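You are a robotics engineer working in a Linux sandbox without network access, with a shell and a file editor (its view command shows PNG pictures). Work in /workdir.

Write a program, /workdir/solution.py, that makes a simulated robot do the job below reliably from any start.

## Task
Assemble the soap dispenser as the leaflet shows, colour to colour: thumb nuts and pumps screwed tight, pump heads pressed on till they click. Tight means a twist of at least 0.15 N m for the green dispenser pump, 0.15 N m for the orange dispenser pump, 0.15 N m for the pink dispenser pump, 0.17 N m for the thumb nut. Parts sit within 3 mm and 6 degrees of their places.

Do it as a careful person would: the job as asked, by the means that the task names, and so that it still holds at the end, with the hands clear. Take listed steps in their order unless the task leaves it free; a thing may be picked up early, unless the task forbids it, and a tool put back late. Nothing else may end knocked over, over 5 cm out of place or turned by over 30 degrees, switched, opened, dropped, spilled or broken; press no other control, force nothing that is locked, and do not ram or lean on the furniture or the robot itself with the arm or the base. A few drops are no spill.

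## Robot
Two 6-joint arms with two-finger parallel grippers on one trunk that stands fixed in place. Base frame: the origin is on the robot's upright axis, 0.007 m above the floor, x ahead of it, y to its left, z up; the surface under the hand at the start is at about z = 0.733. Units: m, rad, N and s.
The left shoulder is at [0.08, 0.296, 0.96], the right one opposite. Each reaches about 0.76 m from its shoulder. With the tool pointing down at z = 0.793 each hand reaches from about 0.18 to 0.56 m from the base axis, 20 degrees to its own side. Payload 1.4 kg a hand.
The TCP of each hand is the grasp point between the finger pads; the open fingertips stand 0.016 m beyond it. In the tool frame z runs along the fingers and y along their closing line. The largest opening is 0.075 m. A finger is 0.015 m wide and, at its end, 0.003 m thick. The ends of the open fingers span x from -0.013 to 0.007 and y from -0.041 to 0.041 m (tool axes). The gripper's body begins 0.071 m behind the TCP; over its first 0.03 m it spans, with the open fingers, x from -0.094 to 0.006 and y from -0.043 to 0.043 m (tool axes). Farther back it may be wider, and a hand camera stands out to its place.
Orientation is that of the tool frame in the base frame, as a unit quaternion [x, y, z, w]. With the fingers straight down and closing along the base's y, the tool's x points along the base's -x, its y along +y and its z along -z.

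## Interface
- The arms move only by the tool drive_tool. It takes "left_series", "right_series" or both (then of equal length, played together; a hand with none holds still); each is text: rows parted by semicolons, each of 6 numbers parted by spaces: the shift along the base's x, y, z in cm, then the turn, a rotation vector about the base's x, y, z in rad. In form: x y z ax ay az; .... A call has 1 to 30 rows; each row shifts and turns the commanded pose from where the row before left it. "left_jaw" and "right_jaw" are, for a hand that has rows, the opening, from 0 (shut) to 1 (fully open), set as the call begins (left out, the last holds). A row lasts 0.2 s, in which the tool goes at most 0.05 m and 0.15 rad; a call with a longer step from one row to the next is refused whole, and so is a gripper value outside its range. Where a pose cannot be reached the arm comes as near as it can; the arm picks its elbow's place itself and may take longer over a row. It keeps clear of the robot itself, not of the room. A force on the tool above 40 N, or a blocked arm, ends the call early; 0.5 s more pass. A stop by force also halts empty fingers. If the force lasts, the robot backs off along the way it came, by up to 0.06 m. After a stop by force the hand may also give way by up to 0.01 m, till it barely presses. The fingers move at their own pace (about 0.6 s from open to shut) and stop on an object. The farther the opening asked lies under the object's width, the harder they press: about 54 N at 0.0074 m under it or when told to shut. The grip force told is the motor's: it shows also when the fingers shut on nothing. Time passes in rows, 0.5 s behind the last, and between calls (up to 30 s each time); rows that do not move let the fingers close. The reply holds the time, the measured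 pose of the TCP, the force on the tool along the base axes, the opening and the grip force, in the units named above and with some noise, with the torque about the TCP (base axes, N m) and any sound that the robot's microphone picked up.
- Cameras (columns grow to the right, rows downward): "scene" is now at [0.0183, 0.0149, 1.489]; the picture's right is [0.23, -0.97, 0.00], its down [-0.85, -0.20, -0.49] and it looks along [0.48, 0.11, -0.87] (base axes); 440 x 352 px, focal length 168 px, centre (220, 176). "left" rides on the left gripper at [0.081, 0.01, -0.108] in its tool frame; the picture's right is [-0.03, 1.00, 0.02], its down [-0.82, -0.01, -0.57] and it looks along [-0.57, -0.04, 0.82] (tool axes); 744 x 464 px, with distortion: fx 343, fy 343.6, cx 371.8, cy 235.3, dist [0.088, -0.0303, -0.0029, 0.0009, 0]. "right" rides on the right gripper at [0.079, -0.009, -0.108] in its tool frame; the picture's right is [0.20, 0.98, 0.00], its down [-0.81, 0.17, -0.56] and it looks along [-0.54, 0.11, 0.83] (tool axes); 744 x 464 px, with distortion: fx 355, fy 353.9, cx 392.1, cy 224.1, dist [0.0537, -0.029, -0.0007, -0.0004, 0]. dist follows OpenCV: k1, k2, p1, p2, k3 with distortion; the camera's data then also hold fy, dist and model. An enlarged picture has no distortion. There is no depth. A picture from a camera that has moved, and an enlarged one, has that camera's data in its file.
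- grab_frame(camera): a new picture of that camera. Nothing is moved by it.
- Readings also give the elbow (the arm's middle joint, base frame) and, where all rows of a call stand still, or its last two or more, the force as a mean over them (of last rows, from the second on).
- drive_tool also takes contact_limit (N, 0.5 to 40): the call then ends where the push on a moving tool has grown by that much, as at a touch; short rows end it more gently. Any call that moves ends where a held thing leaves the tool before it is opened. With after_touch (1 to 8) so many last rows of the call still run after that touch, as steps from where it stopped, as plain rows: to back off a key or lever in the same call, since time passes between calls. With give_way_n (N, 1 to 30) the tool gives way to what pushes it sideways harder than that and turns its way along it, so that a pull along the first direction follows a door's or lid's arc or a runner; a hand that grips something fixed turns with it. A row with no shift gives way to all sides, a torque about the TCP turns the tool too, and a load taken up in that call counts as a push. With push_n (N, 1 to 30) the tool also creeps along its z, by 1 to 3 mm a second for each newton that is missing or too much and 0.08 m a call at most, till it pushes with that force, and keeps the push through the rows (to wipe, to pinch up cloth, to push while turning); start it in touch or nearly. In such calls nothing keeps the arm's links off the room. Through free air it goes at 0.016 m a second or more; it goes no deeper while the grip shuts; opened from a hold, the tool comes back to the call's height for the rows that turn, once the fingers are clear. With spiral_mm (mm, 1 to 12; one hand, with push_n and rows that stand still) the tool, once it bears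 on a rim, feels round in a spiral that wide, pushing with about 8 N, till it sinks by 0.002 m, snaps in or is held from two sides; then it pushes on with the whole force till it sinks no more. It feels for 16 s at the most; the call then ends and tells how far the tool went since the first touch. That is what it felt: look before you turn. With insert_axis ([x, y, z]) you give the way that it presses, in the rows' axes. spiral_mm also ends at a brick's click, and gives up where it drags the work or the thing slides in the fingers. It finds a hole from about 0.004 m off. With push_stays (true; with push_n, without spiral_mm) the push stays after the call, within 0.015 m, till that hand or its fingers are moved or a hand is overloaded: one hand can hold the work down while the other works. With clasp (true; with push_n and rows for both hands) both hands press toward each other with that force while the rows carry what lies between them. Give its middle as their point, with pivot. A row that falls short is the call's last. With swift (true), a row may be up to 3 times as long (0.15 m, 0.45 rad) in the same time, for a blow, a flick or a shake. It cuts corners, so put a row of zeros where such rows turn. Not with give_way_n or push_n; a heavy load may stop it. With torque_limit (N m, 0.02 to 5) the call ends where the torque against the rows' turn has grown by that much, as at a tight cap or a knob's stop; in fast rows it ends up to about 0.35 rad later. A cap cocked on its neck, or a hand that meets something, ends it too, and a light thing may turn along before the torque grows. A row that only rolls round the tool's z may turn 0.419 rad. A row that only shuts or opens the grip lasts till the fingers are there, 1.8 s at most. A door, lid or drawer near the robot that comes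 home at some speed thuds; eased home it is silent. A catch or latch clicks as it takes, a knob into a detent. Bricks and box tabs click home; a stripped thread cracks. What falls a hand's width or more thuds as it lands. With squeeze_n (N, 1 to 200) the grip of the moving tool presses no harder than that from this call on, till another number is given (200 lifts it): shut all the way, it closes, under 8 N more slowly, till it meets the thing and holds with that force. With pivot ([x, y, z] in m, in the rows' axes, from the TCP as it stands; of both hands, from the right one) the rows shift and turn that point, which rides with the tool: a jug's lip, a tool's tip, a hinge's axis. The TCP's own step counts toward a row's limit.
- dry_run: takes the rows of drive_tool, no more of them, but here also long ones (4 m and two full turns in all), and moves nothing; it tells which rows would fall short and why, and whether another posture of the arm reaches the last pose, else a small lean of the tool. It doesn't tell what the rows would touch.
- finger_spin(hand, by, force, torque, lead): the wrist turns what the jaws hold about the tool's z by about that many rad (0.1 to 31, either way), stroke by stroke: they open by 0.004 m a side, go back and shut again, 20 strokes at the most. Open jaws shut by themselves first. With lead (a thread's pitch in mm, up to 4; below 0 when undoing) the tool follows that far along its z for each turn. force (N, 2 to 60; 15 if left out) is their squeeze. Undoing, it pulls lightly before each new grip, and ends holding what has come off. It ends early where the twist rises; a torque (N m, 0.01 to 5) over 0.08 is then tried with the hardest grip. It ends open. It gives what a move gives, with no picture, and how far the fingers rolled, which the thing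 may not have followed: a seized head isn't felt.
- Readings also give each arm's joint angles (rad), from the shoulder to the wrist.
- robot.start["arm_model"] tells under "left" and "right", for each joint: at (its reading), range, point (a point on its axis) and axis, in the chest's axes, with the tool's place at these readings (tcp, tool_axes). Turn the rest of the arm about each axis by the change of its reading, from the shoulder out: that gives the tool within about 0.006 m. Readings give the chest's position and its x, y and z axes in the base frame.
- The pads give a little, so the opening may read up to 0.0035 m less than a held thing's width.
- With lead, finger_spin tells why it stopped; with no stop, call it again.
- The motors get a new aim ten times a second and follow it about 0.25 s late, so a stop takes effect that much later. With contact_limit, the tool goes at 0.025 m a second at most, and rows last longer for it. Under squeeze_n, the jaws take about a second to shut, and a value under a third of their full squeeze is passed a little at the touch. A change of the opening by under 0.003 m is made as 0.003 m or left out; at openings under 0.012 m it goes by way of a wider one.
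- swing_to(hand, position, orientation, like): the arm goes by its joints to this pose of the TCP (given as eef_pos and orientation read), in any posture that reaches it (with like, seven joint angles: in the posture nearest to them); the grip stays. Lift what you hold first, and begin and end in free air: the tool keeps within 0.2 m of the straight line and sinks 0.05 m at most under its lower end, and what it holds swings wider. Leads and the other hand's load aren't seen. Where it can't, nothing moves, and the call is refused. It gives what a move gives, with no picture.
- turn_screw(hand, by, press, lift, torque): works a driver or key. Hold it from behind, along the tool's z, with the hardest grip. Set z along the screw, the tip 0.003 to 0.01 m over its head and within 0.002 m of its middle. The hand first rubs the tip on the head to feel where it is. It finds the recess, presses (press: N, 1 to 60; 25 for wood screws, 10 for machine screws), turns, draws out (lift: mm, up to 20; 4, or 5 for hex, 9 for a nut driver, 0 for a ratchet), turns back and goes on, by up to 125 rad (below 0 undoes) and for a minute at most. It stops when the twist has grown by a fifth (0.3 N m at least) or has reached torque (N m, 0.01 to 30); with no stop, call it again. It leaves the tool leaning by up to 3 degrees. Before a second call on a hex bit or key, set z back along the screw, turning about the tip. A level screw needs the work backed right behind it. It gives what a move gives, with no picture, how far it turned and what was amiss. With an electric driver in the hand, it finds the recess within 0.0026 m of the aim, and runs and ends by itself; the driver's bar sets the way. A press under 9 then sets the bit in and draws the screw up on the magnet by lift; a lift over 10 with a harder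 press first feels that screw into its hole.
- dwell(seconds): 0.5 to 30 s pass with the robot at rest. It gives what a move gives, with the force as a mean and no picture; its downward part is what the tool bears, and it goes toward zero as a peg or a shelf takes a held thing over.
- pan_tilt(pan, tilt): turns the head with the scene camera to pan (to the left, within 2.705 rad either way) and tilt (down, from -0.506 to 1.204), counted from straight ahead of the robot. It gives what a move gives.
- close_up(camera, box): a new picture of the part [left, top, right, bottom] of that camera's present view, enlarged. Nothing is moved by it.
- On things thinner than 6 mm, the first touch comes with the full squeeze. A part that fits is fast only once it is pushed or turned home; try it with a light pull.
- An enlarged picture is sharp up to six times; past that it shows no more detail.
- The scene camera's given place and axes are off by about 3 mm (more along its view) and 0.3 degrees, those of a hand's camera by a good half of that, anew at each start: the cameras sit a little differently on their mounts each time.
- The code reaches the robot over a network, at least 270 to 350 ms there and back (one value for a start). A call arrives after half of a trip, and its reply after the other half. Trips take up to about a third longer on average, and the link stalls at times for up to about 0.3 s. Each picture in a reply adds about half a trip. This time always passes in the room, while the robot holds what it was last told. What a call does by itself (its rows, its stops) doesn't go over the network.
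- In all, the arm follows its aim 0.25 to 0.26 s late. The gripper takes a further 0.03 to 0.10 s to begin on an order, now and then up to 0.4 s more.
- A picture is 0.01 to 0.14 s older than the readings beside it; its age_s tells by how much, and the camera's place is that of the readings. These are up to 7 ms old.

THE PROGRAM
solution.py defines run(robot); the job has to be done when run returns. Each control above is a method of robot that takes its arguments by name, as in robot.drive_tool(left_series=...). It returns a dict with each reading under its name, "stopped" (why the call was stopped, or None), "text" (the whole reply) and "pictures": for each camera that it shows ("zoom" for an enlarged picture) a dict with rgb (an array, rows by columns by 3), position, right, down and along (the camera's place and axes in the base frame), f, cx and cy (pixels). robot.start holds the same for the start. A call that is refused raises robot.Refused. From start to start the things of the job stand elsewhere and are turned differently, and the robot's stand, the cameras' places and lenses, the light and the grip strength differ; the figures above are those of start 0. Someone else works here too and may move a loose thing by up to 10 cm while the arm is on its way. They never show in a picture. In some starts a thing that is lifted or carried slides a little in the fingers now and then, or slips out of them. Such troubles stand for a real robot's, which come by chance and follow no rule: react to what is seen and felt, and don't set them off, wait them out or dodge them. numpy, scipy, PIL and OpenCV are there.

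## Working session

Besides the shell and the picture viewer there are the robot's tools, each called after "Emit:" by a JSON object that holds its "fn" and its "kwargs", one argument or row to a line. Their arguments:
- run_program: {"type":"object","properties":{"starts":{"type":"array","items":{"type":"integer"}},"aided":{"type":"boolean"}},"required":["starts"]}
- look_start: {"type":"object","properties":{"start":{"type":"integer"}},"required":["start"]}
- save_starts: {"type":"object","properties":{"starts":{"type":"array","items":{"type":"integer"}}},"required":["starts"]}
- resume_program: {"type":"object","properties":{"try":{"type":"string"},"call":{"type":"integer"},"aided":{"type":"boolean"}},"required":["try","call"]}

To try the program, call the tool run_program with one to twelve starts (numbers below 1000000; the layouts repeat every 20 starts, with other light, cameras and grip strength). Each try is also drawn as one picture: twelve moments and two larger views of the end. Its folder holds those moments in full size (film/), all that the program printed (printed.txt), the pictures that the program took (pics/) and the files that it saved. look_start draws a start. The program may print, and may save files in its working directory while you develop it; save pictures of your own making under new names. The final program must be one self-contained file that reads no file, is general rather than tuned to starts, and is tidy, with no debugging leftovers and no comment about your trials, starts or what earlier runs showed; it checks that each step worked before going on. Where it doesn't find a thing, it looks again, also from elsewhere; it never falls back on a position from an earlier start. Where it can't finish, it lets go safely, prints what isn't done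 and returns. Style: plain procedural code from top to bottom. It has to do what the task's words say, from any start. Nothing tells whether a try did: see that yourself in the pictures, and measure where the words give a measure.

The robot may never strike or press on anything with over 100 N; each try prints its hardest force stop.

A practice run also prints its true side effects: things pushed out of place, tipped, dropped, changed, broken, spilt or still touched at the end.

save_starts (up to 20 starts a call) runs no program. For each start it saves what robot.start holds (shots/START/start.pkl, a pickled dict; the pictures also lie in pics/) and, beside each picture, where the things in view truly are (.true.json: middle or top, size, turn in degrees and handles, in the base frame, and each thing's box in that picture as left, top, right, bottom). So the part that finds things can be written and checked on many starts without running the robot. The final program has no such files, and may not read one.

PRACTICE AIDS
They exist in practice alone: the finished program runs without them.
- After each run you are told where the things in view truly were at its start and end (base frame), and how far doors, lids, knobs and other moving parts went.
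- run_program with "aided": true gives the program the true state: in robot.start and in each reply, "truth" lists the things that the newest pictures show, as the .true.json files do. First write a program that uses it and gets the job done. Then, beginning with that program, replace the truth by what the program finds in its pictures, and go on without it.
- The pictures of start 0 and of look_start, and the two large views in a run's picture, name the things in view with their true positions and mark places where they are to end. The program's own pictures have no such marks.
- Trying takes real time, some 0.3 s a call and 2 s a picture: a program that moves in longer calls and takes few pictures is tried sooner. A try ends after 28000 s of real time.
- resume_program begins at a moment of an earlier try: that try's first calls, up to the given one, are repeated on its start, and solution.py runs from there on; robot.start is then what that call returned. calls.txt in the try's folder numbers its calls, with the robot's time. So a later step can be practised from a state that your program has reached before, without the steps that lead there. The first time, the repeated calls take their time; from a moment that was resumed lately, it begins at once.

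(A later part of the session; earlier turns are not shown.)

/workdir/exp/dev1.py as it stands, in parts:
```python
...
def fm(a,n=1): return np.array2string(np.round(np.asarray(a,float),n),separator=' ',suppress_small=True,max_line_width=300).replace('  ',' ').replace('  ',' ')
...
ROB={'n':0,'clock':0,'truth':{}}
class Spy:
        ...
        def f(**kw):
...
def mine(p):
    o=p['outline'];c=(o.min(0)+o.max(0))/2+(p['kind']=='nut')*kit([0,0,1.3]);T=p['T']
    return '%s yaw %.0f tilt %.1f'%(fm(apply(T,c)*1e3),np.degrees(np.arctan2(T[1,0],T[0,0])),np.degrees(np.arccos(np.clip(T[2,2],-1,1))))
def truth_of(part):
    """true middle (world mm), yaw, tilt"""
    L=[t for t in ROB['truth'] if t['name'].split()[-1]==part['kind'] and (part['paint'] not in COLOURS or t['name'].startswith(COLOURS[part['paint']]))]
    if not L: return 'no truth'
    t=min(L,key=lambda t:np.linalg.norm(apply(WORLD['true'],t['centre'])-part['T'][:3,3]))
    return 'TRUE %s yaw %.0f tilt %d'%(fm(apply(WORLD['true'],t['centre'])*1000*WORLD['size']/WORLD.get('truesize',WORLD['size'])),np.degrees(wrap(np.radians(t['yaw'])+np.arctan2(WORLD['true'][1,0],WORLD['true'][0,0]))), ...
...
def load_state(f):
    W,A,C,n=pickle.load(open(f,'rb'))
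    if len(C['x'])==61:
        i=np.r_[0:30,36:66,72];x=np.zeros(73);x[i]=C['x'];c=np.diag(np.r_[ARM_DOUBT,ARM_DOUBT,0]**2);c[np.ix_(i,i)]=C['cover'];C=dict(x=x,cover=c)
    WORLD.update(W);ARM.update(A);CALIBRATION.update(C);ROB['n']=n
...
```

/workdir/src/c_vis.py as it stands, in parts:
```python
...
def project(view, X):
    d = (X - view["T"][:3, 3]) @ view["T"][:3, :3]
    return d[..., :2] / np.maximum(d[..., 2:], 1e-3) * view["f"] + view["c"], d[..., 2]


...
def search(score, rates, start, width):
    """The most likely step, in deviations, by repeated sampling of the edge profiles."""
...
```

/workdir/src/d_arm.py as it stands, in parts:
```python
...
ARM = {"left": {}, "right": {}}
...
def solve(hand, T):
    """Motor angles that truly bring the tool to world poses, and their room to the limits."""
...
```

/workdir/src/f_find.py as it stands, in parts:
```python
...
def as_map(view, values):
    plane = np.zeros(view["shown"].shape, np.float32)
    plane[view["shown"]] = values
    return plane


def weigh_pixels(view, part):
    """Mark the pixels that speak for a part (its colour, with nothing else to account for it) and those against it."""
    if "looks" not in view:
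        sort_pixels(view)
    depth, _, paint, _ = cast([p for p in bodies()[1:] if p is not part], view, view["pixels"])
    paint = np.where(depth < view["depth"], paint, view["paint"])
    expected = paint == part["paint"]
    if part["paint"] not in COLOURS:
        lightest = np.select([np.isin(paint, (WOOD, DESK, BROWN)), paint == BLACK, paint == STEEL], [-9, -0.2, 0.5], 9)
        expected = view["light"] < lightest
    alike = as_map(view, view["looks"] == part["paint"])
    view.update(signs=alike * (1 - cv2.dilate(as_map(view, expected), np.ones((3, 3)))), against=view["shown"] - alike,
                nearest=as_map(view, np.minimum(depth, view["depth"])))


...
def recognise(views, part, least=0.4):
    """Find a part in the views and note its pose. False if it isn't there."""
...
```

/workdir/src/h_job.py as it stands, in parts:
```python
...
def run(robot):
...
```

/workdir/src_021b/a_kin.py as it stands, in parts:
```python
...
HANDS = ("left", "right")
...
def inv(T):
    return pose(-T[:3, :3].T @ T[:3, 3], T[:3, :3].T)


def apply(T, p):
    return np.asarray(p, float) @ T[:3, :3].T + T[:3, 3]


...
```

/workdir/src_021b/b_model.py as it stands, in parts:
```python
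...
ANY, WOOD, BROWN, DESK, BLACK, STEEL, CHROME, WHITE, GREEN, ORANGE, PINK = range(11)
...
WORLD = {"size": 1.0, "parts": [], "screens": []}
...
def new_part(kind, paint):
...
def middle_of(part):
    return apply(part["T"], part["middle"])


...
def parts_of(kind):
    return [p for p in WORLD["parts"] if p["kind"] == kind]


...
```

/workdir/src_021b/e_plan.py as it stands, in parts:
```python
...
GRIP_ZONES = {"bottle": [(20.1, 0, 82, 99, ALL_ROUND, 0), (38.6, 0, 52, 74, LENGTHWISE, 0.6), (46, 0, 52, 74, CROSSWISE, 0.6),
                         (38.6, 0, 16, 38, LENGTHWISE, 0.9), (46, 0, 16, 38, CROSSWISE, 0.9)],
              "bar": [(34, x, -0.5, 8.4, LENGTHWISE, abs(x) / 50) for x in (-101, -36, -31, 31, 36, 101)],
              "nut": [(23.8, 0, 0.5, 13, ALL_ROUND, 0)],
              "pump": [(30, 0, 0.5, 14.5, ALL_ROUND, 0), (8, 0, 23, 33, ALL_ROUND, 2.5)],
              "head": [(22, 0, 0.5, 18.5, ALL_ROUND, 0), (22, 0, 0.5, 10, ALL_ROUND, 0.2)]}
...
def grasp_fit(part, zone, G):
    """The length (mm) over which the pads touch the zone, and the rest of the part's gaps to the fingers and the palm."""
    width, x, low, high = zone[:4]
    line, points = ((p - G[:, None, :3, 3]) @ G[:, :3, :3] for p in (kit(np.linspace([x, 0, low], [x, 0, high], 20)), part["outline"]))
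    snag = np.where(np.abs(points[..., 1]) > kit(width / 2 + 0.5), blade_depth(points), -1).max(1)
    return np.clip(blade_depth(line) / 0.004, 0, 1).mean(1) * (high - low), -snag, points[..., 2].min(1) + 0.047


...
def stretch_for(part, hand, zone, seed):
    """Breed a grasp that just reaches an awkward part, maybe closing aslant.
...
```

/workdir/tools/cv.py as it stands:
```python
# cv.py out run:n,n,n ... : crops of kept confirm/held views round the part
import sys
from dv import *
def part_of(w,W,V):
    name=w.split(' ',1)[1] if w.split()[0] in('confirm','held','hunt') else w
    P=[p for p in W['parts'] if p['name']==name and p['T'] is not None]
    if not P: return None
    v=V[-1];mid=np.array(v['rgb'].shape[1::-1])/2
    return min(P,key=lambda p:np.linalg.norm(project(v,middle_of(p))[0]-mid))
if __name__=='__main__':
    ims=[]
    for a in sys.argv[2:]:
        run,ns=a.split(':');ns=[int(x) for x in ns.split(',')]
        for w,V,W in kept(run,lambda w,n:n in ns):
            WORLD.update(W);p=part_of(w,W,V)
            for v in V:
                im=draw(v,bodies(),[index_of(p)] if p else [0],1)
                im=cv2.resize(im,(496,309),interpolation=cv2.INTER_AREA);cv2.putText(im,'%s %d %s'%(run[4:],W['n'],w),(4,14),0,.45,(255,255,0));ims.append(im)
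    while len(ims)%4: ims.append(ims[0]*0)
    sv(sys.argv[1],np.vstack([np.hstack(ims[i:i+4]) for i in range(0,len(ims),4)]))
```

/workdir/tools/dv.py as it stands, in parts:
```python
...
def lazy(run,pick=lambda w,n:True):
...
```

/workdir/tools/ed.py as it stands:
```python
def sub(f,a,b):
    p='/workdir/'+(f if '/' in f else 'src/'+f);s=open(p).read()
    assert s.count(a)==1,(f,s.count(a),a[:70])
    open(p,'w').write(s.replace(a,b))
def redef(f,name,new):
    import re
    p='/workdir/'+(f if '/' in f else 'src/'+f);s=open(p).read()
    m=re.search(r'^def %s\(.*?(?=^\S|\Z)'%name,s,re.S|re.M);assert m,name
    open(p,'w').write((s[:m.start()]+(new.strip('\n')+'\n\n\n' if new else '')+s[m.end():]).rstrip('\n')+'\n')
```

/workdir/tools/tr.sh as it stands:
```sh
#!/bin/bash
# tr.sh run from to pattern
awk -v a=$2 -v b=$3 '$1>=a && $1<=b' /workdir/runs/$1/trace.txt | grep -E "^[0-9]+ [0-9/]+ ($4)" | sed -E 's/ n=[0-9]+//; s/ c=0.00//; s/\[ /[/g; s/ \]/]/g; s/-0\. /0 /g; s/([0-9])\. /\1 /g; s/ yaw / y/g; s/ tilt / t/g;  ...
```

```bash
cd /workdir/tools; sed -n '/^def truth_of/,/^def /p;/^def mine/,/^def /p;/^def tie_truth/,/^def /p' ../exp/dev1.py; cat > nutt.py <<'E'
# nutt.py runglob : best merit at true / false places for nut inspections, hunts and surveys
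import dv,sys,re,os
from dv import *
from multiprocessing import Pool
F=[]
dv.trace=lambda *a:F.append(a[2]) if a[0]=='recognised' else None
def near(p,T):
    q=dict(p,T=T);t=truth_of(q)
    if t=='no truth': return False
    a,b=[np.array(re.search(r'\[(.*?)\]',s).group(1).split(),float) for s in (mine(q),t)]
    return np.linalg.norm(a-b)<12
def one(run):
    out=[];k=0
    for w,V,W in lazy(run,lambda w,n:w in('nut','hunt nut')):
        if not V or k>14: continue
        WORLD.update(W);ROB['truth']=W['truth'];k+=1
        WORLD['parts']=[dict(new_part(p['kind'],p['paint']),**{k:p[k] for k in('T','last','fitted')}) for p in W['parts']]
        N=[p for p in parts_of('nut') if not p['fitted']]
        if w=='nut': p=min([p for p in N if p['T'] is not None],key=lambda p:np.linalg.norm(project(V[0],middle_of(p))[0]-V[0]['c']))
        else: p=[p for p in N if p['T'] is None][0]
        F.clear();recognise(V,p)
        t=max([f[0] for f in F[0] if near(p,f[2])],default=np.nan);f=max([f[0] for f in F[0] if not near(p,f[2])],default=0)
        if t==t or f>.35: out.append('%s/%s%s %.2f %.2f'%(run[9:],W['n'],w[0],t,f))
    return out
if __name__=='__main__':
    runs=[os.path.basename(os.path.dirname(f)) for f in sorted(glob.glob('/workdir/runs/%s/views.pkl'%sys.argv[1]))]
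    R=Pool(2).map(one,runs,1);print('\n'.join(' | '.join(r) for r in R))
E
time python3 nutt.py '022*'
python3 - <<'E'
from ed import *
sub('f_find.py','''    view.update(signs=alike * (1 - cv2.dilate(as_map(view, expected), np.ones((3, 3)))), against=view["shown"] - alike,
                nearest=as_map(view, np.minimum(depth, view["depth"])))''','''    dull = as_map(view, (view["looks"] == BLACK) & np.isin(paint, (WOOD, DESK))) * (part["paint"] == CHROME)
    view.update(signs=alike * (1 - cv2.dilate(as_map(view, expected), np.ones((3, 3)))), against=view["shown"] - alike - dull,
                nearest=as_map(view, np.minimum(depth, view["depth"])))''')
E
python3 nutt.py '022*'
```

```text
def mine(p):
    o=p['outline'];c=(o.min(0)+o.max(0))/2+(p['kind']=='nut')*kit([0,0,1.3]);T=p['T']
    return '%s yaw %.0f tilt %.1f'%(fm(apply(T,c)*1e3),np.degrees(np.arctan2(T[1,0],T[0,0])),np.degrees(np.arccos(np.clip(T[2,2],-1,1))))
def truth_of(part):
def truth_of(part):
    """true middle (world mm), yaw, tilt"""
    L=[t for t in ROB['truth'] if t['name'].split()[-1]==part['kind'] and (part['paint'] not in COLOURS or t['name'].startswith(COLOURS[part['paint']]))]
    if not L: return 'no truth'
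    t=min(L,key=lambda t:np.linalg.norm(apply(WORLD['true'],t['centre'])-part['T'][:3,3]))
    return 'TRUE %s yaw %.0f tilt %d'%(fm(apply(WORLD['true'],t['centre'])*1000*WORLD['size']/WORLD.get('truesize',WORLD['size'])),np.degrees(wrap(np.radians(t['yaw'])+np.arctan2(WORLD['true'][1,0],WORLD['true'][0,0]))),t['tilt'])
def world_from_truth(robot):
def tie_truth(robot):
    tr={t['name']:t for t in robot.start.get('truth',[])}
    if tr:
        b=tr['dispenser board'];hd=tr['dispenser holder'];ROB['truth']=robot.start['truth']
        WORLD.update(true=inv(pose(hd['centre'][:2]+[hd['foot_top_z'][0]],rot(UP*np.radians(b['yaw'])))),truesize=b['size'][0]/.578)
303/190n 0.85 0.27 | 303/412n 1.07 0.34
304/201n 0.90 0.22 | 304/354n 1.10 0.29
306/184n 1.25 0.20 | 306/328n 0.51 0.00 | 306/338h 0.00 0.25 | 306/340h 0.00 0.39 | 306/343h 0.13 0.60 | 306/347n 0.56 0.31 | 306/351n 0.56 0.25 | 306/354h 0.00 0.64 | 306/358h 0.94 0.00 | 306/363h 0.50 0.00 | 306/367h 0.00 0.00 | 306/371h 0.00 0.20 | 306/374h 0.21 0.17 | 306/377h 0.00 0.00 | 306/381h 0.00 0.00
308/210n 0.50 0.23 | 308/328n 0.63 0.25
309/45h 0.65 0.00 | 309/50n 0.94 0.12 | 309/89h 0.00 0.46 | 309/94n 0.99 0.07 | 309/96h 1.02 0.00 | 309/99h 0.00 0.00 | 309/101h 0.51 0.41 | 309/104h 0.89 0.27 | 309/106h 0.00 0.81 | 309/115n 0.43 0.27 | 309/117h 0.00 0.56 | 309/121n 0.64 0.31 | 309/123h 1.11 0.00 | 309/125h 0.00 0.00
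310/68n 1.11 0.29 | 310/261n 0.99 0.00 | 310/384n 0.72 0.00
315/217n 0.94 0.37 | 315/333n 0.65 0.00
317/245n 1.34 0.37 | 317/415n 0.98 0.00
303/190n 0.85 0.27 | 303/412n 1.08 0.34
304/201n 0.92 0.22 | 304/354n 1.11 0.35
306/184n 1.27 0.20 | 306/328n 0.56 0.00 | 306/338h 0.00 0.25 | 306/340h 0.00 0.39 | 306/343h 0.13 0.60 | 306/347n 0.57 0.31 | 306/351n 0.57 0.25 | 306/354h 0.00 0.64 | 306/358h 0.99 0.00 | 306/363h 0.56 0.40 | 306/367h 0.00 0.00 | 306/371h 0.00 0.20 | 306/374h 0.21 0.17 | 306/377h 0.00 0.00 | 306/381h 0.00 0.00
308/210n 0.50 0.24 | 308/328n 0.64 0.27
309/45h 0.65 0.00 | 309/50n 0.94 0.12 | 309/89h 0.00 0.46 | 309/94n 0.99 0.07 | 309/96h 1.02 0.00 | 309/99h 0.00 0.00 | 309/101h 0.51 0.41 | 309/104h 0.89 0.27 | 309/106h 0.00 0.81 | 309/115n 0.43 0.27 | 309/117h 0.00 0.58 | 309/121n 0.64 0.31 | 309/123h 1.11 0.00 | 309/125h 0.00 0.00
310/68n 1.11 0.29 | 310/261n 1.00 0.00 | 310/384n 0.80 0.00
315/217n 0.96 0.37 | 315/333n 0.77 0.00
317/245n 1.34 0.37 | 317/415n 1.03 0.00
real	0m19.670s
user	0m37.873s
sys	0m0.212s
```

```bash
cd /workdir/tools; ./tr.sh 022_start309 40 135 'do |TROUBLE|seen|grip|settle|stretch|recognised nut|early|SAID' 200 | head -60; python3 cv.py /tmp/a.png 022_start309:50,54,55,56,57,58,59,60,61,62,63,64,65,66,67,68,69,70,71,72
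```

```text
41 recognised nut (6) 1.00 0.71 [79.7 -164.5 9.2] y-0 t0.0 | 0.86 0.59 [78.2 -165.4 6.7] y-0 t180.0 TRUE [79.5 -164  7.9] y174 t0
41 recognised nut (0) 
43 recognised nut (9) 0.28 0.57 [353.5 -165.1 -3.2] y-0 t0.0 | 0.21 0.62 [347.6 -164.6 -5.7] y-0 t180.0 TRUE [79.5 -164  7.9] y174 t0
45 recognised nut (7) 0.66 0.74 [171.6 43.3 6.7] y-0 t180.0 | 0.64 0.88 [173.9 45.1 9.3] y0 t0.0 TRUE [172.4 45.7 7.9] y18 t0
50 recognised nut (22) 0.95 0.86 [173.1 46.2 9.4] y0 t0.0 | 0.59 0.49 [170.4 44.9 6.6] y0 t180.0 TRUE [172.4 45.7 7.9] y18 t0
50 recognised nut (1) 0.95 0.85 [173 46 9.6] y0 t0.6 TRUE [172.4 45.7 7.9] y18 t0
50 early nut inf inf
50 early nut inf inf
50 stretch left (23.8, 0, 0.5, 13) 0.03 [14.6 16.07 -0.]
50 do nut left False lean 47.46 [-215.6 16.7 9.3] y60 t0.0
55 seen nut f=0.78 s=0.23 c=-0.02 [0.3 0.2 0.1][0 0 0.] at [173.4 46.3 9.5] y-0 t0.0 TRUE [172.4 45.7 7.9] y18 t0
58 seen nut f=0.61 s=0.20 c=0.01 [-0.9 -0.8 -0.1][0 0 0.] at [172.5 45.5 9.3] y-0 t0.0 TRUE [172.4 45.7 7.9] y18 t0
63 settle left 4 1.56
64 grip 0 23.43
64 TROUBLE nut the fingers didn't close on it as they should
79 recognised nut (11) 0.98 0.73 [79.6 -164.5 9.2] y-0 t0.0 | 0.88 0.61 [78.2 -165.4 6.7] y-0 t180.0 TRUE [79.5 -164  7.9] y174 t0
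79 recognised nut (1) 0.39 0.35 [168.1 27.9 11.7] y161 t90.0 TRUE [172 35.2 7.9] y16 t0
87 recognised nut (11) 0.99 0.68 [79.8 -164.4 9.2] y-0 t0.0 | 0.89 0.65 [78.4 -165.4 6.7] y-0 t180.0 TRUE [79.5 -164  7.9] y174 t0
87 recognised nut (2) 0.32 0.32 [168.8 32.1 11.8] y175 t90.0 | 0.29 0.28 [168.5 26.3 11.7] y150 t90.0 TRUE [172 35.2 7.9] y16 t0
89 recognised nut (4) 0.46 0.60 [118.3 0 105.4] y0 t0.0 | 0.09 0.09 [118.8 0.5 99.5] y-0 t0.0 TRUE [172 35.2 7.9] y16 t0
94 recognised nut (22) 0.04 0.27 [-117.9 4.1 105.5] y-0 t0.0 | 0.04 0.03 [-118.2 0.3 99.5] y0 t0.0 TRUE [79.5 -164  7.9] y174 t0
94 recognised nut (22) 0.00 0.00 [-118.1 0 99.5] y0 t0.0 | 0.00 0.00 [-118.1 0 105.2] y0 t0.0 TRUE [79.5 -164  7.9] y174 t0
96 recognised nut (2) 0.00 0.00 [-118.1 0 99.5] y0 t0.0 | 0.00 0.00 [-118.1 0 105.2] y0 t0.0 TRUE [79.5 -164  7.9] y174 t0
99 recognised nut (2) 0.00 0.00 [-118.1 0 99.5] y0 t0.0 | 0.00 0.00 [-118.1 0 105.2] y0 t0.0 TRUE [79.5 -164  7.9] y174 t0
101 recognised nut (2) 0.10 0.40 [-118  0.7 99.6] y0 t0.0 | 0.08 0.29 [-117.5 -2.2 105.2] y0 t0.0 TRUE [79.5 -164  7.9] y174 t0
104 recognised nut (17) 0.26 0.34 [184.4 -84.8 64.8] y62 t90.0 | 0.24 0.30 [195.9 -89.3 59.7] y0 t180.0 TRUE [172 35.2 7.9] y16 t0
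106 recognised nut (12) 0.82 0.36 [-127.6 -12.3 9.2] y0 t0.0 | 0.74 0.33 [-129.7 -10.9 12.7] y-0 t0.0 TRUE [79.5 -164  7.9] y174 t0
115 recognised nut (11) 0.23 0.38 [150.4 36 11.6] y104 t90.0 | 0.16 0.36 [-133.8 -3.1 11.7] y75 t90.0 TRUE [172 35.2 7.9] y16 t0
115 recognised nut (5) 0.26 0.38 [150.4 36 11.6] y104 t90.0 | 0.17 0.25 [151.3 39.5 11.7] y74 t90.0 TRUE [172 35.2 7.9] y16 t0
117 recognised nut (16) 0.56 0.65 [89.1 159.3 -0.6] y17 t90.0 | 0.23 0.37 [91.3 165.4 -0.6] y-152 t90.0 TRUE [172 35.2 7.9] y16 t0
121 recognised nut (18) 0.28 0.34 [61 -64.5 31.] y136 t90.0 | 0.26 0.30 [51.4 -69.1 31.] y-74 t90.0 TRUE [79.5 -164  7.9] y174 t0
121 recognised nut (15) 0.37 0.45 [81.1 -102.3 11.7] y-74 t90.0 | 0.36 0.34 [61 -64.5 31.] y136 t90.0 TRUE [79.5 -164  7.9] y174 t0
123 recognised nut (2) 0.00 0.00 [-118.1 0 99.5] y0 t0.0 | 0.00 0.00 [-118.1 0 105.2] y0 t0.0 TRUE [79.5 -164  7.9] y174 t0
125 recognised nut (2) 0.00 0.00 [-118.1 0 99.5] y0 t0.0 | 0.00 0.00 [-118.1 0 105.2] y0 t0.0 TRUE [79.5 -164  7.9] y174 t0
129 recognised nut (2) 0.00 0.00 [-118.1 0 99.5] y0 t0.0 | 0.00 0.00 [-118.1 0 105.2] y0 t0.0 TRUE [79.5 -164  7.9] y174 t0
132 recognised nut (2) 0.13 0.50 [-117.7 3.9 99.6] y0 t0.0 | 0.12 0.50 [-118.6 0.7 105.3] y0 t0.0 TRUE [79.5 -164  7.9] y174 t0
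```

View /tmp/a.png

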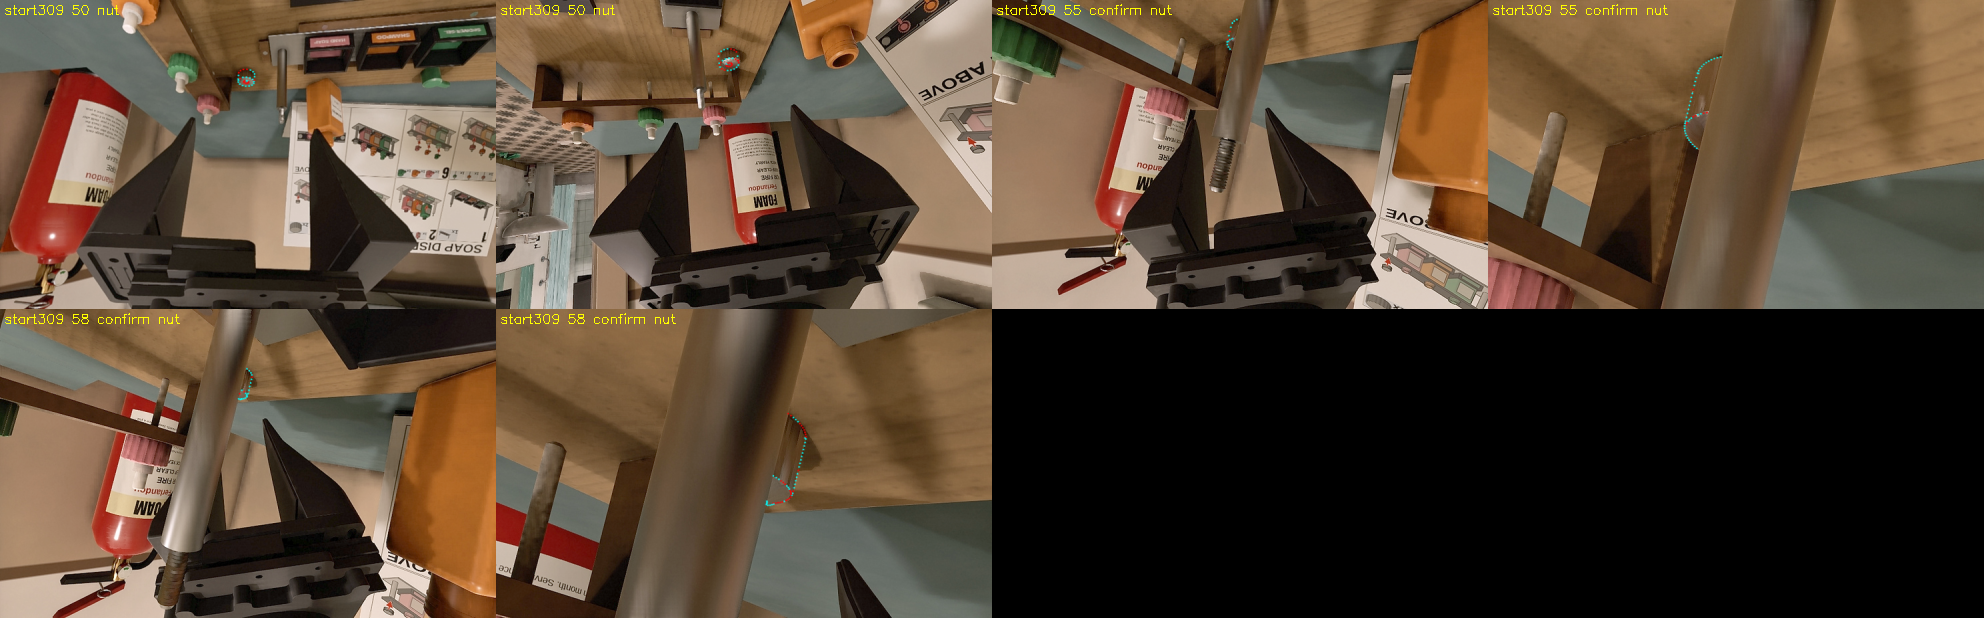

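```bash
cd /workdir; cat src/e_plan.py
```

```text
# ---------------------------------------------------------------- choosing grasps

HEADINGS = np.arange(24) * np.pi / 12
ALL_ROUND, LENGTHWISE, CROSSWISE = slice(None), slice(0, None, 12), slice(6, None, 12)
# Where a part can be gripped: width, x, lowest and highest z (mm), the headings that fit, and a handicap.
GRIP_ZONES = {"bottle": [(20.1, 0, 82, 99, ALL_ROUND, 0), (38.6, 0, 52, 74, LENGTHWISE, 0.6), (46, 0, 52, 74, CROSSWISE, 0.6),
                         (38.6, 0, 16, 38, LENGTHWISE, 0.9), (46, 0, 16, 38, CROSSWISE, 0.9)],
              "bar": [(34, x, -0.5, 8.4, LENGTHWISE, abs(x) / 50) for x in (-101, -36, -31, 31, 36, 101)],
              "nut": [(23.8, 0, 0.5, 13, ALL_ROUND, 0)],
              "pump": [(30, 0, 0.5, 14.5, ALL_ROUND, 0), (8, 0, 23, 33, ALL_ROUND, 2.5)],
              "head": [(22, 0, 0.5, 18.5, ALL_ROUND, 0), (22, 0, 0.5, 10, ALL_ROUND, 0.2)]}
TILT_THAT_RIGHTS_ITSELF = {"nut": 0.55, "head": 0.36}
RISES = {"bottle": 0.034, "bar": 0.032, "nut": 0.022, "pump": 0.066, "head": 0.024}
JAW_ROOM, LIFT, REGRASP = 0.016, 0.035, 2.5
GRASPS = {}


def blade_depth(points):
    """How far points in the tool frame lie inside a finger's outline, seen along the closing line."""
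    x, z = points[..., 0], points[..., 2]
    return np.minimum(np.minimum(0.0065 - x, 0.016 - z), 0.74 * (x + 0.004) + 0.67 * (0.016 - z))


def grasp_poses(x, z, heading, slant, lean, across, along):
    """Tool poses in a part's frame that have the place (x, 0, z) at (across, 0, along) between the pads; lengths in mm."""
    x, z, heading, slant, lean, across, along = np.broadcast_arrays(x, z, heading, slant, lean, across, along)
    G = np.tile(np.eye(4), (len(x), 1, 1))
    G[:, :3, :3] = Rotation.from_euler("ZXY", np.c_[heading, slant, np.pi - lean]).as_matrix()
    G[:, :3, 3] = kit(np.c_[x, 0 * x, z]) - (G[:, :3, 0] * across[:, None] + G[:, :3, 2] * along[:, None]) / 1000
    return G


def grasp_fit(part, zone, G):
    """The length (mm) over which the pads touch the zone, and the rest of the part's gaps to the fingers and the palm."""
    width, x, low, high = zone[:4]
    line, points = ((p - G[:, None, :3, 3]) @ G[:, :3, :3] for p in (kit(np.linspace([x, 0, low], [x, 0, high], 20)), part["outline"]))
    snag = np.where(np.abs(points[..., 1]) > kit(width / 2 + 0.5), blade_depth(points), -1).max(1)
    return np.clip(blade_depth(line) / 0.004, 0, 1).mean(1) * (high - low), -snag, points[..., 2].min(1) + 0.047


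def grasp_table(part):
    """Tool poses in the part's frame by (style, heading), with each one's cost and each style's width."""
    if part["kind"] not in GRASPS:
        poses, costs, widths = [], [], []
        for zone in GRIP_ZONES[part["kind"]]:
            width, x, low, high, headings, handicap = zone
            for lean, across, along in itertools.product(np.radians(range(-180, 180, 10)), (-7, -3, 1, 5), (1, 5, 8, 11)):
                G = grasp_poses(x, (low + high) / 2, HEADINGS, 0, lean, across, along)
                touch, *gaps = grasp_fit(part, zone, G[headings])
                gap_left = np.min(gaps, 0)
                if touch[0] > 4 and gap_left.max() > 0.0015:
                    cost = np.full(24, np.inf)
                    cost[headings] = np.where(gap_left > 0.0015, 2 * np.maximum(1 - gap_left / 0.004, 0), np.inf)
                    poses.append(G)
                    costs.append(cost + handicap + (6 / touch[0]) ** 2)
                    widths.append(kit(width))
        GRASPS[part["kind"]] = np.array(poses), np.array(costs, np.float32), np.array(widths)
    return GRASPS[part["kind"]]


def hovering(T):
    return shifted(T @ pose([0, 0, -0.032]), 0.02 * UP)


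def reach_costs(hand, T, opening, lift, things):
    """How awkward it is to bring the open hand to each pose and lift it from there; infinite where it can't be done."""
    room, clear = np.full(len(T), 0.3), np.full(len(T), 0.005)
    at = np.flatnonzero((T[:, 2, 2] < -0.15) & (np.abs(T[:, 2, 1]) < 0.4))
    for poses, jaw, leeway in ((T, opening, 0), (shifted(T, lift * UP), opening - JAW_ROOM, 0.02), (hovering(T), opening, 0.02)):
        q, more = solve(hand, poses[at])
        room[at] = np.minimum(room[at], more + leeway)
        q, at = q[room[at] > 0.02], at[room[at] > 0.02]
        points, radii = arm_balls(hand, q, jaw)
        gaps = distances(things, points, radii + 0.002 * (radii > 0.0069), 0.005)
        clear[at] = np.min([clear[at], gaps, trunk_room(hand, q)], 0)
        at = at[clear[at] > 0.0008]
    cost = np.full(len(T), np.inf, np.float32)
    cost[at] = (2 * (1 - room / 0.3) ** 2 + 2.5 * (1 - clear / 0.005) ** 2 + 0.6 * (1 + T[:, 2, 2]) + 6 * T[:, 2, 1] ** 2)[at]
    return cost


def view_blocked(eyes, place, part):
    """How much (0 to 1) things other than the part stand between camera places and a place."""
    sight = np.linspace(place, eyes, 20, axis=1)[:, 2:]
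    return np.clip(1 - distances(obstacles(part), sight, 0.0, 0.01) / 0.01, 0, 1)


def rights_itself(part):
    return part["kind"] in TILT_THAT_RIGHTS_ITSELF and part["T"][2, 2] < 0.9


def set_down(part, P, G):
    """Tool poses that lay the part at P with grasps G, tilting it a little where that spares the hand a steep lean."""
    T = P @ G
    lean = np.arctan2(-T[:, 2, 0], -T[:, 2, 2])
    most = TILT_THAT_RIGHTS_ITSELF.get(part["kind"], 0) * (1 if abs(P[2, 2]) > 0.5 else 0.6)
    R = Rotation.from_rotvec(T[:, :3, 1] * np.clip(lean - np.clip(lean, -0.35, 0.65), -most, most)[:, None]).as_matrix()
    outline = part["outline"] @ P[:3, :3].T
    T[:, :3, 3] -= P[:3, 3]
    T[:, :3] = R @ T[:, :3]
    return shifted(T, P[:3, 3] + UP * (outline[:, 2].min() - (R[:, 2] @ outline.T).min(1))[:, None])


def placement_costs(part, P, lift, laying=False):
    """Reach costs by (hand, style, heading) with the part at P."""
    G, own, widths = grasp_table(part)
    costs, things = np.full((2,) + own.shape, np.inf, np.float32), obstacles(part)
    for width in np.unique(widths):
        chosen = (widths == width)[:, None] & (np.isfinite(own) | (abs(P[2, 2]) > 0.99)) & ((P @ G)[..., 2, 2] < 0.1)
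        if chosen.any():
            T = set_down(part, P, G[chosen]) if laying else P @ G[chosen]
            for h, hand in enumerate(HANDS):
                costs[h][chosen] = reach_costs(hand, T, width + JAW_ROOM, lift, things)
    return costs


def free_spots(part, poses):
    """A few places on the board, spread over the reach of both arms, with room for the part in each of the poses."""
    grid = kit([[x, y, 0] for x in range(-255, 180, 12) for y in range(-175, 70, 12)])
    raised = [dict(t, shape=t["shape"][apply(t["T"], t["shape"][:, 2:5])[:, 2] > -0.006]) for t in obstacles(part)]
    balls = part_balls(part)
    points = np.concatenate([apply(P, balls[:, :3]) for P in poses])
    clear = distances(raised, grid[:, None] + points, np.tile(balls[:, 3], len(poses)))
    spots = []
    for wish in kit([[-215, -110], [-215, 20], [-150, -150], [-35, -115], [35, -125], [145, -150]]):
        best = np.argmax(np.where(clear > 0.007, 2.5 * clear - np.linalg.norm(grid[:, :2] - wish, axis=1), -9))
        if clear[best] > 0.007 and all(np.linalg.norm(grid[best] - s) > 0.03 for s in spots):
            spots.append(grid[best])
    return spots


def lift_from(part, P):
    """How far a part has to rise to come free."""
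    return float(kit(44)) + 0.012 if part["kind"] == "pump" and P[2, 2] > 0.8 else LIFT


def stopovers(part):
    """Poses at which the part can be set down for another grasp, with the costs of putting and of taking it."""
    places = []
    for P in [P for P in resting_poses(part) if P[2, 2] > part["T"][2, 2] - 0.6 and part["kind"] != "bar"]:
        turned = [spin(a) @ P for a in HEADINGS[::2]]
        for poses in [turned] if P[2, 2] > 0.99 else [[Q] for Q in turned]:
            places += [shifted(poses[0], spot) for spot in free_spots(part, poses)]
    if part["kind"] == "pump":
        taken = [middle_of(p) for p in bodies()[1:] if p is not part]
        places += [P for P in rack_seats() if np.linalg.norm(taken - P[:3, 3], axis=1).min() > 0.035]
    if part["kind"] == "bar":
        places += [pose(kit([0, -95, 11.7])) @ spin(a) for a in (0, np.pi)]
    found = []
    for P in places:
        take = placement_costs(part, P, lift_from(part, P))
        put = placement_costs(part, P, LIFT, True) if rights_itself(part) else take
        for turn in range(24 if P[2, 2] > 0.99 and part["kind"] != "bar" else 1):
            found.append((P @ spin(HEADINGS[turn]), np.roll(put, -turn, -1), np.roll(take, -turn, -1)))
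    return found


def taking_costs(part):
    """The costs, by (hand, style, heading), of taking the part from where it lies."""
    G, own, _ = grasp_table(part)
    first = placement_costs(part, part["T"], lift_from(part, part["T"])) + own
    for costs, hand in zip(first, HANDS):
        able = np.isfinite(costs)
        costs[able] += 3 * view_blocked((hovering(part["T"] @ G[able]) @ ARM[hand]["mount"])[:, :3, 3], middle_of(part), part)
    return first


def stretch_for(part, hand, zone, seed):
    """Breed a grasp that just reaches an awkward part, maybe closing aslant.

    Returns its least gap, its pose, and its pose once the pads have set the part straight."""
    rng, things, along_bar = np.random.default_rng(seed), obstacles(), 0.03 * (part["kind"] == "bar")
    width, x, low, high, headings, _ = zone
    limits = np.array([[low + 3.5, -4, -0.4, -4, -8, 0, -along_bar, 0], [high - 2, 4, 0.4, 4, 5, 12, along_bar, 1]])
    genes = rng.uniform(*limits, (30000, 8))
    for generation in range(12):
        if headings != ALL_ROUND:
            genes[:, 1] = HEADINGS[headings][0] - np.pi * (np.cos(genes[:, 1] - HEADINGS[headings][0]) < 0)
        offsets = np.outer(genes[:, 6], [1, 0, 0])
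        T = part["T"] @ shifted(grasp_poses(x, *genes.T[:6]), offsets)
        hopeful = np.argsort(-np.minimum(np.minimum(solve(hand, T)[1], -0.3 - T[:, 2, 2]), -0.1), kind="stable")[:1200]
        genes, T, offsets = genes[hopeful], T[hopeful], offsets[hopeful]
        held = grasp_poses(x, *(genes[:, :6] * [1, 1, 0, 1, 1, 1]).T)
        touch, gap_left, _ = grasp_fit(part, zone, held)
        way = unit(UP + genes[:, 7:] * (-T[:, :3, 2] - UP))
        gaps = [leeway(hand, shifted(T, way * reach), kit(width) + 0.009, things) for reach in (0, 0.012, 0.025, 0.04)]
        gaps = np.min(gaps + [(touch - 3.5) / 500, gap_left, 0.004 - 0.01 * np.abs(genes[:, 2])], 0)
        best = np.argsort(-gaps)[:25]
        result = gaps[best[0]], inv(part["T"]) @ T[best[0]], shifted(held, offsets)[best[0]]
        changes = rng.normal(size=(500, 8)) * [2, 0.15, 0.15, 0.1, 3, 3, 0.01, 0.3] * 0.8 ** generation
        genes = np.clip(np.repeat(genes[best], 20, 0) + changes, *limits)
    return result


def whims(whim, shape):
    """Random extra costs, which make a repeated attempt take another grasp."""
    return whim * np.random.default_rng(int(whim * 1e3)).random(shape, np.float32)


def plan_move(part, first, direct):
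    """The next hand, grasp, width and place on the cheapest way to one of the seats, and whether it is a seat."""
    if not np.isfinite(first).any():
        return None
    G, own, widths = grasp_table(part)
    places, onward, rise = [], [], RISES[part["kind"]]
    for seat in seats_of(part):
        put = placement_costs(part, seat, rise)
        for turn in range(0, 24, {"nut": 1, "pump": 1, "head": 24}.get(part["kind"], 12)):
            places.append(seat @ spin(HEADINGS[turn]))
            onward.append(placement_costs(part, places[-1], rise) if part["kind"] == "bar" else np.roll(put, -turn, -1))
    count, best = len(places), np.min(onward, 0)
    if not direct or (first + best).min() > min(first.min() + best.min() + REGRASP + 1.5, 99):
        between, at_once = stopovers(part), best
        for _ in range(4):
            left = [REGRASP + (take + own + best).min() for _, _, take in between]
            best = functools.reduce(np.minimum, (put + rest for (_, put, _), rest in zip(between, left)), at_once)
        places += [stop[0] for stop in between]
        onward = [put + (0 if direct else np.inf) for put in onward] + [put + rest for (_, put, _), rest in zip(between, left)]
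        best = functools.reduce(np.minimum, onward)
    choice = np.unravel_index((first + best).argmin(), best.shape)
    trace("plan", part["name"], first[choice], own[choice[1:]], best[choice])
    if not np.isfinite((first + best)[choice]):
        return None
    target = int(np.argmin([c[choice] for c in onward]))
    return HANDS[choice[0]], G[choice[1:]], widths[choice[1]], places[target], target < count


def plan_stopover(part, hand, held, width):
    """Where to set down a part that is held by a grasp which isn't in the table; or None."""
    table, own = grasp_table(part), np.full(24, np.inf, np.float32)
    own[:24 if part["kind"] in ("nut", "pump") else 1] = 9
    style = [spin(a) @ held for a in HEADINGS], own, width
    GRASPS[part["kind"]] = [np.concatenate([old, [new]]) for old, new in zip(table, style)]
    first = np.full((2, len(table[2]) + 1, 24), np.inf, np.float32)
    first[HANDS.index(hand), -1] = own
    move = plan_move(part, first, False)
    GRASPS[part["kind"]] = table
    return None if move is None else move[3] @ move[1] @ inv(held)


def choose_move(part, whim, direct):
    first = taking_costs(part)
    move = plan_move(part, first + whims(whim, first.shape[1:]) + np.repeat(whims(whim, (2, 1, 8)), 3, 2), direct)
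    if move is not None:
        return move
    stretches = [(*stretch_for(part, hand, zone, int(10 * whim)), hand, zone) for hand in HANDS for zone in GRIP_ZONES[part["kind"]]]
    for gap_left, grasp, held, hand, zone in sorted(stretches, key=lambda s: 0.0007 * s[4][-1] - s[0])[:4]:
        trace("stretch", hand, zone[:4], gap_left * 1000, np.degrees(gap(grasp, held)[3:]))
        place = plan_stopover(part, hand, held, kit(zone[0])) if gap_left > -0.002 else None
        if place is not None:
            return hand, grasp, kit(zone[0]), place, False
    raise RuntimeError("no hand gets at it")


def plan_strokes(part, seat, rise, whim):
    """The hand, grasp, first heading and sweep that turn a part on its thread with the longest sure strokes."""
    G, own, widths = grasp_table(part)
    costs = placement_costs(part, pose(seat[:3, 3]), rise) + np.where(widths == widths[0], own[:, 0], np.inf)[:, None]
    costs += whims(whim, (2, len(own), 1)) + whims(whim, (2, 1, 1))
    best, worst = (np.inf,), costs
    for steps in range(1, 15):
        worst = np.maximum(worst, np.roll(costs, steps, -1))
        h, style, start = np.unravel_index(worst.argmin(), worst.shape)
        best = min(best, (worst.min() - 2.5 * np.log(steps), h, style, start, steps))
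    if np.isfinite(best[0]):
        return HANDS[best[1]], G[best[2], best[3]], widths[0], HEADINGS[best[4]]
    return None
```

```bash
cd /workdir/tools; cat st.py; sed -n '/^def leeway/,/^def /p;/^def stepped_clear/,/^def /p;/^def arm_balls/,/^def /p;/^def obstacles/,/^def /p;/^def furniture/,/^def /p' ../src/d_arm.py; grep -n -A14 '^HAND_BALLS\|^FINGER' ../src/*.py | head -60; ./tr.sh 022_start309 55 66 '.' 220 | cut -c1-220 | head -30
```

```text
# st.py run:n:name  -> choose_move in the world kept at call n
import dv,sys
from dv import *
def tr(w,*a):
    if w=='stretch': print('  stretch',a[0],a[1],fm(a[2]),fm(a[3]))
dv.trace=tr
for a in sys.argv[1:]:
    run,n,name,*wh=a.split(':');GRASPS.clear()
    load_state(f'/workdir/runs/{run}/state_cal.pkl')
    for w,V,W in lazy(run,lambda w,m:m>=int(n)): WORLD.update(W);break
    for A in ARM.values(): A['watched']=None
    WORLD['parts']=[dict(new_part(p['kind'],p['paint']),**{k:p[k] for k in('T','last','fitted','done')}) for p in WORLD['parts']]
    for p in WORLD['parts']:
        if p['name']==name.replace('_',' ') and not p['fitted'] and p['T'] is not None:
          for whim in wh or [0]:
            t=time.time();print(run,p['name'],mine(p),end='')
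            try: h,G,wd,P,s=choose_move(p,float(whim),True);T=p['T']@G;o=jaw_for(h,T,wd,p);print('  ->',h,'z',fm(T[:3,2],2),'at',fm(G[:3,3]*1e3,0),'room %.0f'%((o-wd)*1e3),'way',[fm((x-T)[:3,3]*1e3,0) for x in way_out(h,T,o)],s,mine(dict(p,T=P)),'%.0fs'%(time.time()-t))
            except RuntimeError as e: print('  ',e)
def arm_balls(hand, q, opening, load=None):
    """World places (batch, ball, 3) and radii of the balls that fill an arm and its load."""
    own = hand_balls(hand, opening)
    if load is not None:
        extra = part_balls(load)
        own = np.r_[own, np.c_[apply(load["in_hand"], extra[:, :3]), extra[:, 3]]]
    x = CALIBRATION["x"]
    q = q + joint_errors(hand, q, x)
    (places, axes, T), foot = chain(hand, q), mounting(hand, q, x)
    limbs = [places[:, 4] + 0.055 * axes[:, 4], places[:, 3:5].mean(1) + 0.03 * axes[:, 4]]
    limbs += [places[:, 3] + (places[:, 2] - places[:, 3]) * t for t in np.linspace(0, 1, 6)]
    points = np.concatenate([own[:, :3] @ T[:, :3, :3].transpose(0, 2, 1) + T[:, None, :3, 3], np.stack(limbs, 1)], 1)
    eye = WORLD["eye"][:3, 3]
    points = points @ foot[:, :3, :3].transpose(0, 2, 1) + foot[:, None, :3, 3]
    return eye + (points - eye) * (1 + x[-1]), np.r_[own[:, 3], 0.042, 0.042, [0.05] * 6]


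def furniture():
def furniture():
    """Coarse solids of the board's fittings, the desk, the walls, the leaflet and the robot's own deck."""
    rows = [box(ANY, span(0, 289), (-204, 94), (-40, 0)), box(ANY, span(0, 148), span(0, 41), (0, FLOOR_Z)),
            box(ANY, span(0, 93), span(0, 23), (0, 23.5)), box(ANY, (200, 240), (-170, 60), (45.5, RACK_Z)),
            box(ANY, (200, 240), (-170, -162), (0, RACK_Z)), box(ANY, (200, 240), (52, 60), (0, RACK_Z))]
    rows += [rod(ANY, x, -160, (0, 7), 3.1) for x in (-120, -60, 0)]
    for s in (-1, 1):
        rows += [rod(ANY, s * POST_X, 0, (0, SHOULDER_Z), 6), rod(ANY, s * POST_X, 0, (0, STUD_Z), 3),
                 box(ANY, span(s * 97, 2.6), (-117, -73), (0, 12))]
    room = np.array([box(ANY, (-0.7, 0.7), (-0.24, 0.7), (-0.3, kit(DESK_Z))), box(ANY, (-1.2, -0.6), (0.03, 1), (-1, 2)),
                     box(ANY, (-0.7, -0.39), (0.01, 1), (-1, 0.04)), box(ANY, (0.58, 1), (-0.3, 1), (-1, 2)),
                     box(ANY, (0.42, 1), (0.02, 1), (-1, 2))])
    return [{"T": np.eye(4), "shape": solids(rows)}, {"T": np.eye(4), "shape": room}] + WORLD["screens"]


def distances(things, points, radii, enough=0.03):
def obstacles(*ignored):
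    """All that the arms keep clear of; a missing part counts where it was last seen."""
    parts = [p for p in WORLD["parts"] if not any(p is other for other in ignored)]
    return furniture() + [p for p in parts if p["T"] is not None] + [
        dict(p, T=p["last"]) for p in parts if p["T"] is None and p["last"] is not None and p["last"][2, 3] < 0.02]


def other_hand(hand):
def leeway(hand, poses, opening, things, load=None):
    """The least gap at each tool pose: to the things, to the trunk and, scaled down, to the end of the arm's reach."""
    q, room = solve(hand, poses)
    return np.min([(room + 0.02) / 20, trunk_room(hand, q), distances(things, *arm_balls(hand, q, opening, load))], 0)


def stepped_clear(hand, T, step, opening):
def stepped_clear(hand, T, step, opening):
    """A tool pose moved by a step, which is turned aside as far as the hand and its load need to get past things."""
    load, ways = ARM[hand]["held"], np.r_[[unit(step)], WAYS_UP]
    gaps = [leeway(hand, shifted([T] * len(ways), ways * reach), opening, obstacles(load), load)
            for reach in np.linspace(0.007, 0.035, 5)]
    return shifted(T, np.linalg.norm(step) * ways[np.argmax(np.minimum(gaps, 0.002).sum(0) + 0.01 * ways @ ways[0])])


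def find_route(hand, goal, berth):
../src/d_arm.py:209:FINGER_BALLS = finger_balls()
../src/d_arm.py-210-PALM_BALLS = np.array([[x, y, -73, 15] for x in (-81, -57, -32, -8) for y in (-30, 0, 30)] + [[-82, 0, -95, 18]]
../src/d_arm.py-211-                      + [[-44, 0, z, 32] for z in (-100, -125, -150, -172)]) / 1000
../src/d_arm.py-212-
../src/d_arm.py-213-
../src/d_arm.py-214-def hand_balls(hand, opening):
../src/d_arm.py-215-    """Balls (x, y, z, radius) that fill the hand and its camera, in the tool frame."""
../src/d_arm.py-216-    mount = ARM[hand]["mount"]
../src/d_arm.py-217-    case = mount[:3, 3] - 0.02 * mount[:3, 2]
../src/d_arm.py-218-    stalk = np.c_[np.linspace([-0.01, 0, case[2]], case, 8), [0.007] * 7 + [0.019]]
../src/d_arm.py-219-    finger = FINGER_BALLS + [0, opening / 2, 0, 0]
../src/d_arm.py-220-    return np.r_[finger, finger * [1, -1, 1, 1], PALM_BALLS, stalk]
../src/d_arm.py-221-
../src/d_arm.py-222-
../src/d_arm.py-223-def part_balls(part):
55 seen nut f=0.78 s=0.23 c=-0.02 [0.3 0.2 0.1][0 0 0.] at [173.4 46.3 9.5] y-0 t0.0 TRUE [172.4 45.7 7.9] y18 t0
57 locate left found=0.88 far=3.0 [0.7 -3.9 -0.2][0.1 0 -0.2]
58 seen nut f=0.61 s=0.20 c=0.01 [-0.9 -0.8 -0.1][0 0 0.] at [172.5 45.5 9.3] y-0 t0.0 TRUE [172.4 45.7 7.9] y18 t0
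63 settle left 4 1.56
64 grip 0 23.43
64 TROUBLE nut the fingers didn't close on it as they should
```

```bash
cd /workdir/tools; cat > s9.py <<'E'
import dv,sys
from dv import *
dv.trace=lambda *a:None
run='022_start309'
load_state(f'/workdir/runs/{run}/state_cal.pkl')
for w,V,W in lazy(run,lambda w,m:m>=55): WORLD.update(W);break
for A in ARM.values(): A['watched']=None
WORLD['parts']=[dict(new_part(p['kind'],p['paint']),**{k:p[k] for k in('T','last','fitted','done')}) for p in WORLD['parts']]
nut=max(parts_of('nut'),key=lambda p:p['T'][0,3])
E
cat > /tmp/t.py <<'E'
from s9 import *
for p in WORLD['parts']: print(p['name'],mine(p))
print('size',WORLD['size'])
for h,y in(('left',.296),('right',-.296)): print(h,fm(apply(WORLD['base'],[.08,y,.96])*1e3),np.linalg.norm(apply(WORLD['base'],[.08,y,.96])-nut['T'][:3,3]))
zone=GRIP_ZONES['nut'][0]
def go(tag):
  for h in HANDS:
    g,G,held=stretch_for(nut,h,zone,0);T=nut['T']@G
    print(tag,h,'gap %.1f'%(g*1e3),'z',fm(T[:3,2],2),'y',fm(T[:3,1],2),'nut mid in tool',fm(apply(inv(G),nut['middle'])*1e3),'touch',fm(grasp_fit(nut,zone,held[None])[0]),'room %.3f'%solve(h,T)[1])
go('all')
P=WORLD['parts'];WORLD['parts']=[p for p in P if p['kind']!='pump'];go('no pumps')
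WORLD['parts']=[nut];go('nut only')
E
PYTHONPATH=. python3 /tmp/t.py; sed -n '/^def finger_balls/,/^FINGER_BALLS/p;/^def solve/,/^def /p' ../src/d_arm.py; sed -n '/^def ik/,/^def /p' ../src/a_kin.py; ls ../runs/022_start309/film | head -20
```

```text
def solve(hand, T):
    """Motor angles that truly bring the tool to world poses, and their room to the limits."""
    x = CALIBRATION["x"]
    q, T = np.zeros(6), rescaled(T, 1 / (1 + x[-1]))
    for _ in range(5):
        q, room = ik(hand, np.linalg.solve(mounting(hand, q, x), T))
    q = q - joint_errors(hand, q, x)
    return q, np.minimum(room + 0.02, np.minimum(q - JOINT_LOW, JOINT_HIGH - q).min(-1))


def joints(hand):
def finger_balls():
    balls = []
    for z in (14.5, 10, 4, -3, -12, -22, -35, -52):
        radius = min(2.5 + 0.27 * (16 - z) + 0.0022 * (16 - z) ** 2, 28) / 2
        back = np.interp(-z, (-16, 0, 20, 37, 50), (-4, -19, -35, -55, -95)) + radius
        balls += [[x, radius, z, radius] for x in np.linspace(back, 6.5 - radius, 4)]
    return np.array(balls) / 1000


DECK_EDGE = 0.164
TRUNK = np.array([box(ANY, (-0.2, DECK_EDGE), (-0.5, 0.5), (0.805, 0.85)), rod(ANY, 0, 0, (0, 1.6), 0.06)]
                 + [rod(ANY, *ARM_BASE[h][:2], (0.84, 1.1), 0.058) for h in HANDS])
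FINGER_BALLS = finger_balls()
def ik(hand, T):
    """Joint angles for tool poses, and how far (rad) they stay from limits and from a stretched arm."""
    R = T[..., :3, :3] @ FLANGE.T
    w = T[..., :3, 3] - R @ LINKS[5] - ARM_BASE[hand]
    q1 = np.arctan2(w[..., 1], w[..., 0])
    c, s = np.cos(q1)[..., None], np.sin(q1)[..., None]
    ahead, side = c * R[..., 0, :] + s * R[..., 1, :], c * R[..., 1, :] - s * R[..., 0, :]
    q5 = np.arcsin(np.clip(side[..., 0], -1, 1))
    q6 = np.arctan2(-side[..., 2], side[..., 1])
    pitch = np.arctan2(-R[..., 2, 0], ahead[..., 0])
    r = np.hypot(w[..., 0], w[..., 1]) - LINKS[0, 0] - LINKS[3, 0] * np.cos(pitch)
    h = w[..., 2] + LINKS[3, 0] * np.sin(pitch)
    upper, fore = LINKS[1, 2], np.linalg.norm(LINKS[2])
    cos_bend = (r * r + h * h - upper ** 2 - fore ** 2) / (2 * upper * fore)
    bend = np.arccos(np.clip(cos_bend, -1, 1))
    q2 = np.arctan2(r, h) - np.arctan2(fore * np.sin(bend), upper + fore * np.cos(bend))
    q3 = bend - np.arctan2(LINKS[2, 0], LINKS[2, 2])
    q = np.stack([q1, q2, q3, wrap(pitch - q2 - q3), q5, q6], -1)
    room = np.minimum(q - JOINT_LOW, JOINT_HIGH - q).min(-1)
    return q, np.minimum(room, np.where(cos_bend < 1, bend, 1 - cos_bend) - 0.25)
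00_0s.png
01_46s.png
02_90s.png
03_136s.png
04_205s.png
05_262s.png
06_373s.png
07_470s.png
08_647s.png
09_799s.png
10_1040s.png
11_1137s.pngTraceback (most recent call last):
  File "/tmp/t.py", line 1, in <module>
    from s9 import *
  File "/workdir/tools/s9.py", line 1, in <module>
    import dv,sys
  File "/workdir/tools/dv.py", line 1, in <module>
    from ld import *
  File "/workdir/tools/ld.py", line 1, in <module>
    import pickle,sys,numpy as np,cv2
ModuleNotFoundError: No module named 'cv2'
```

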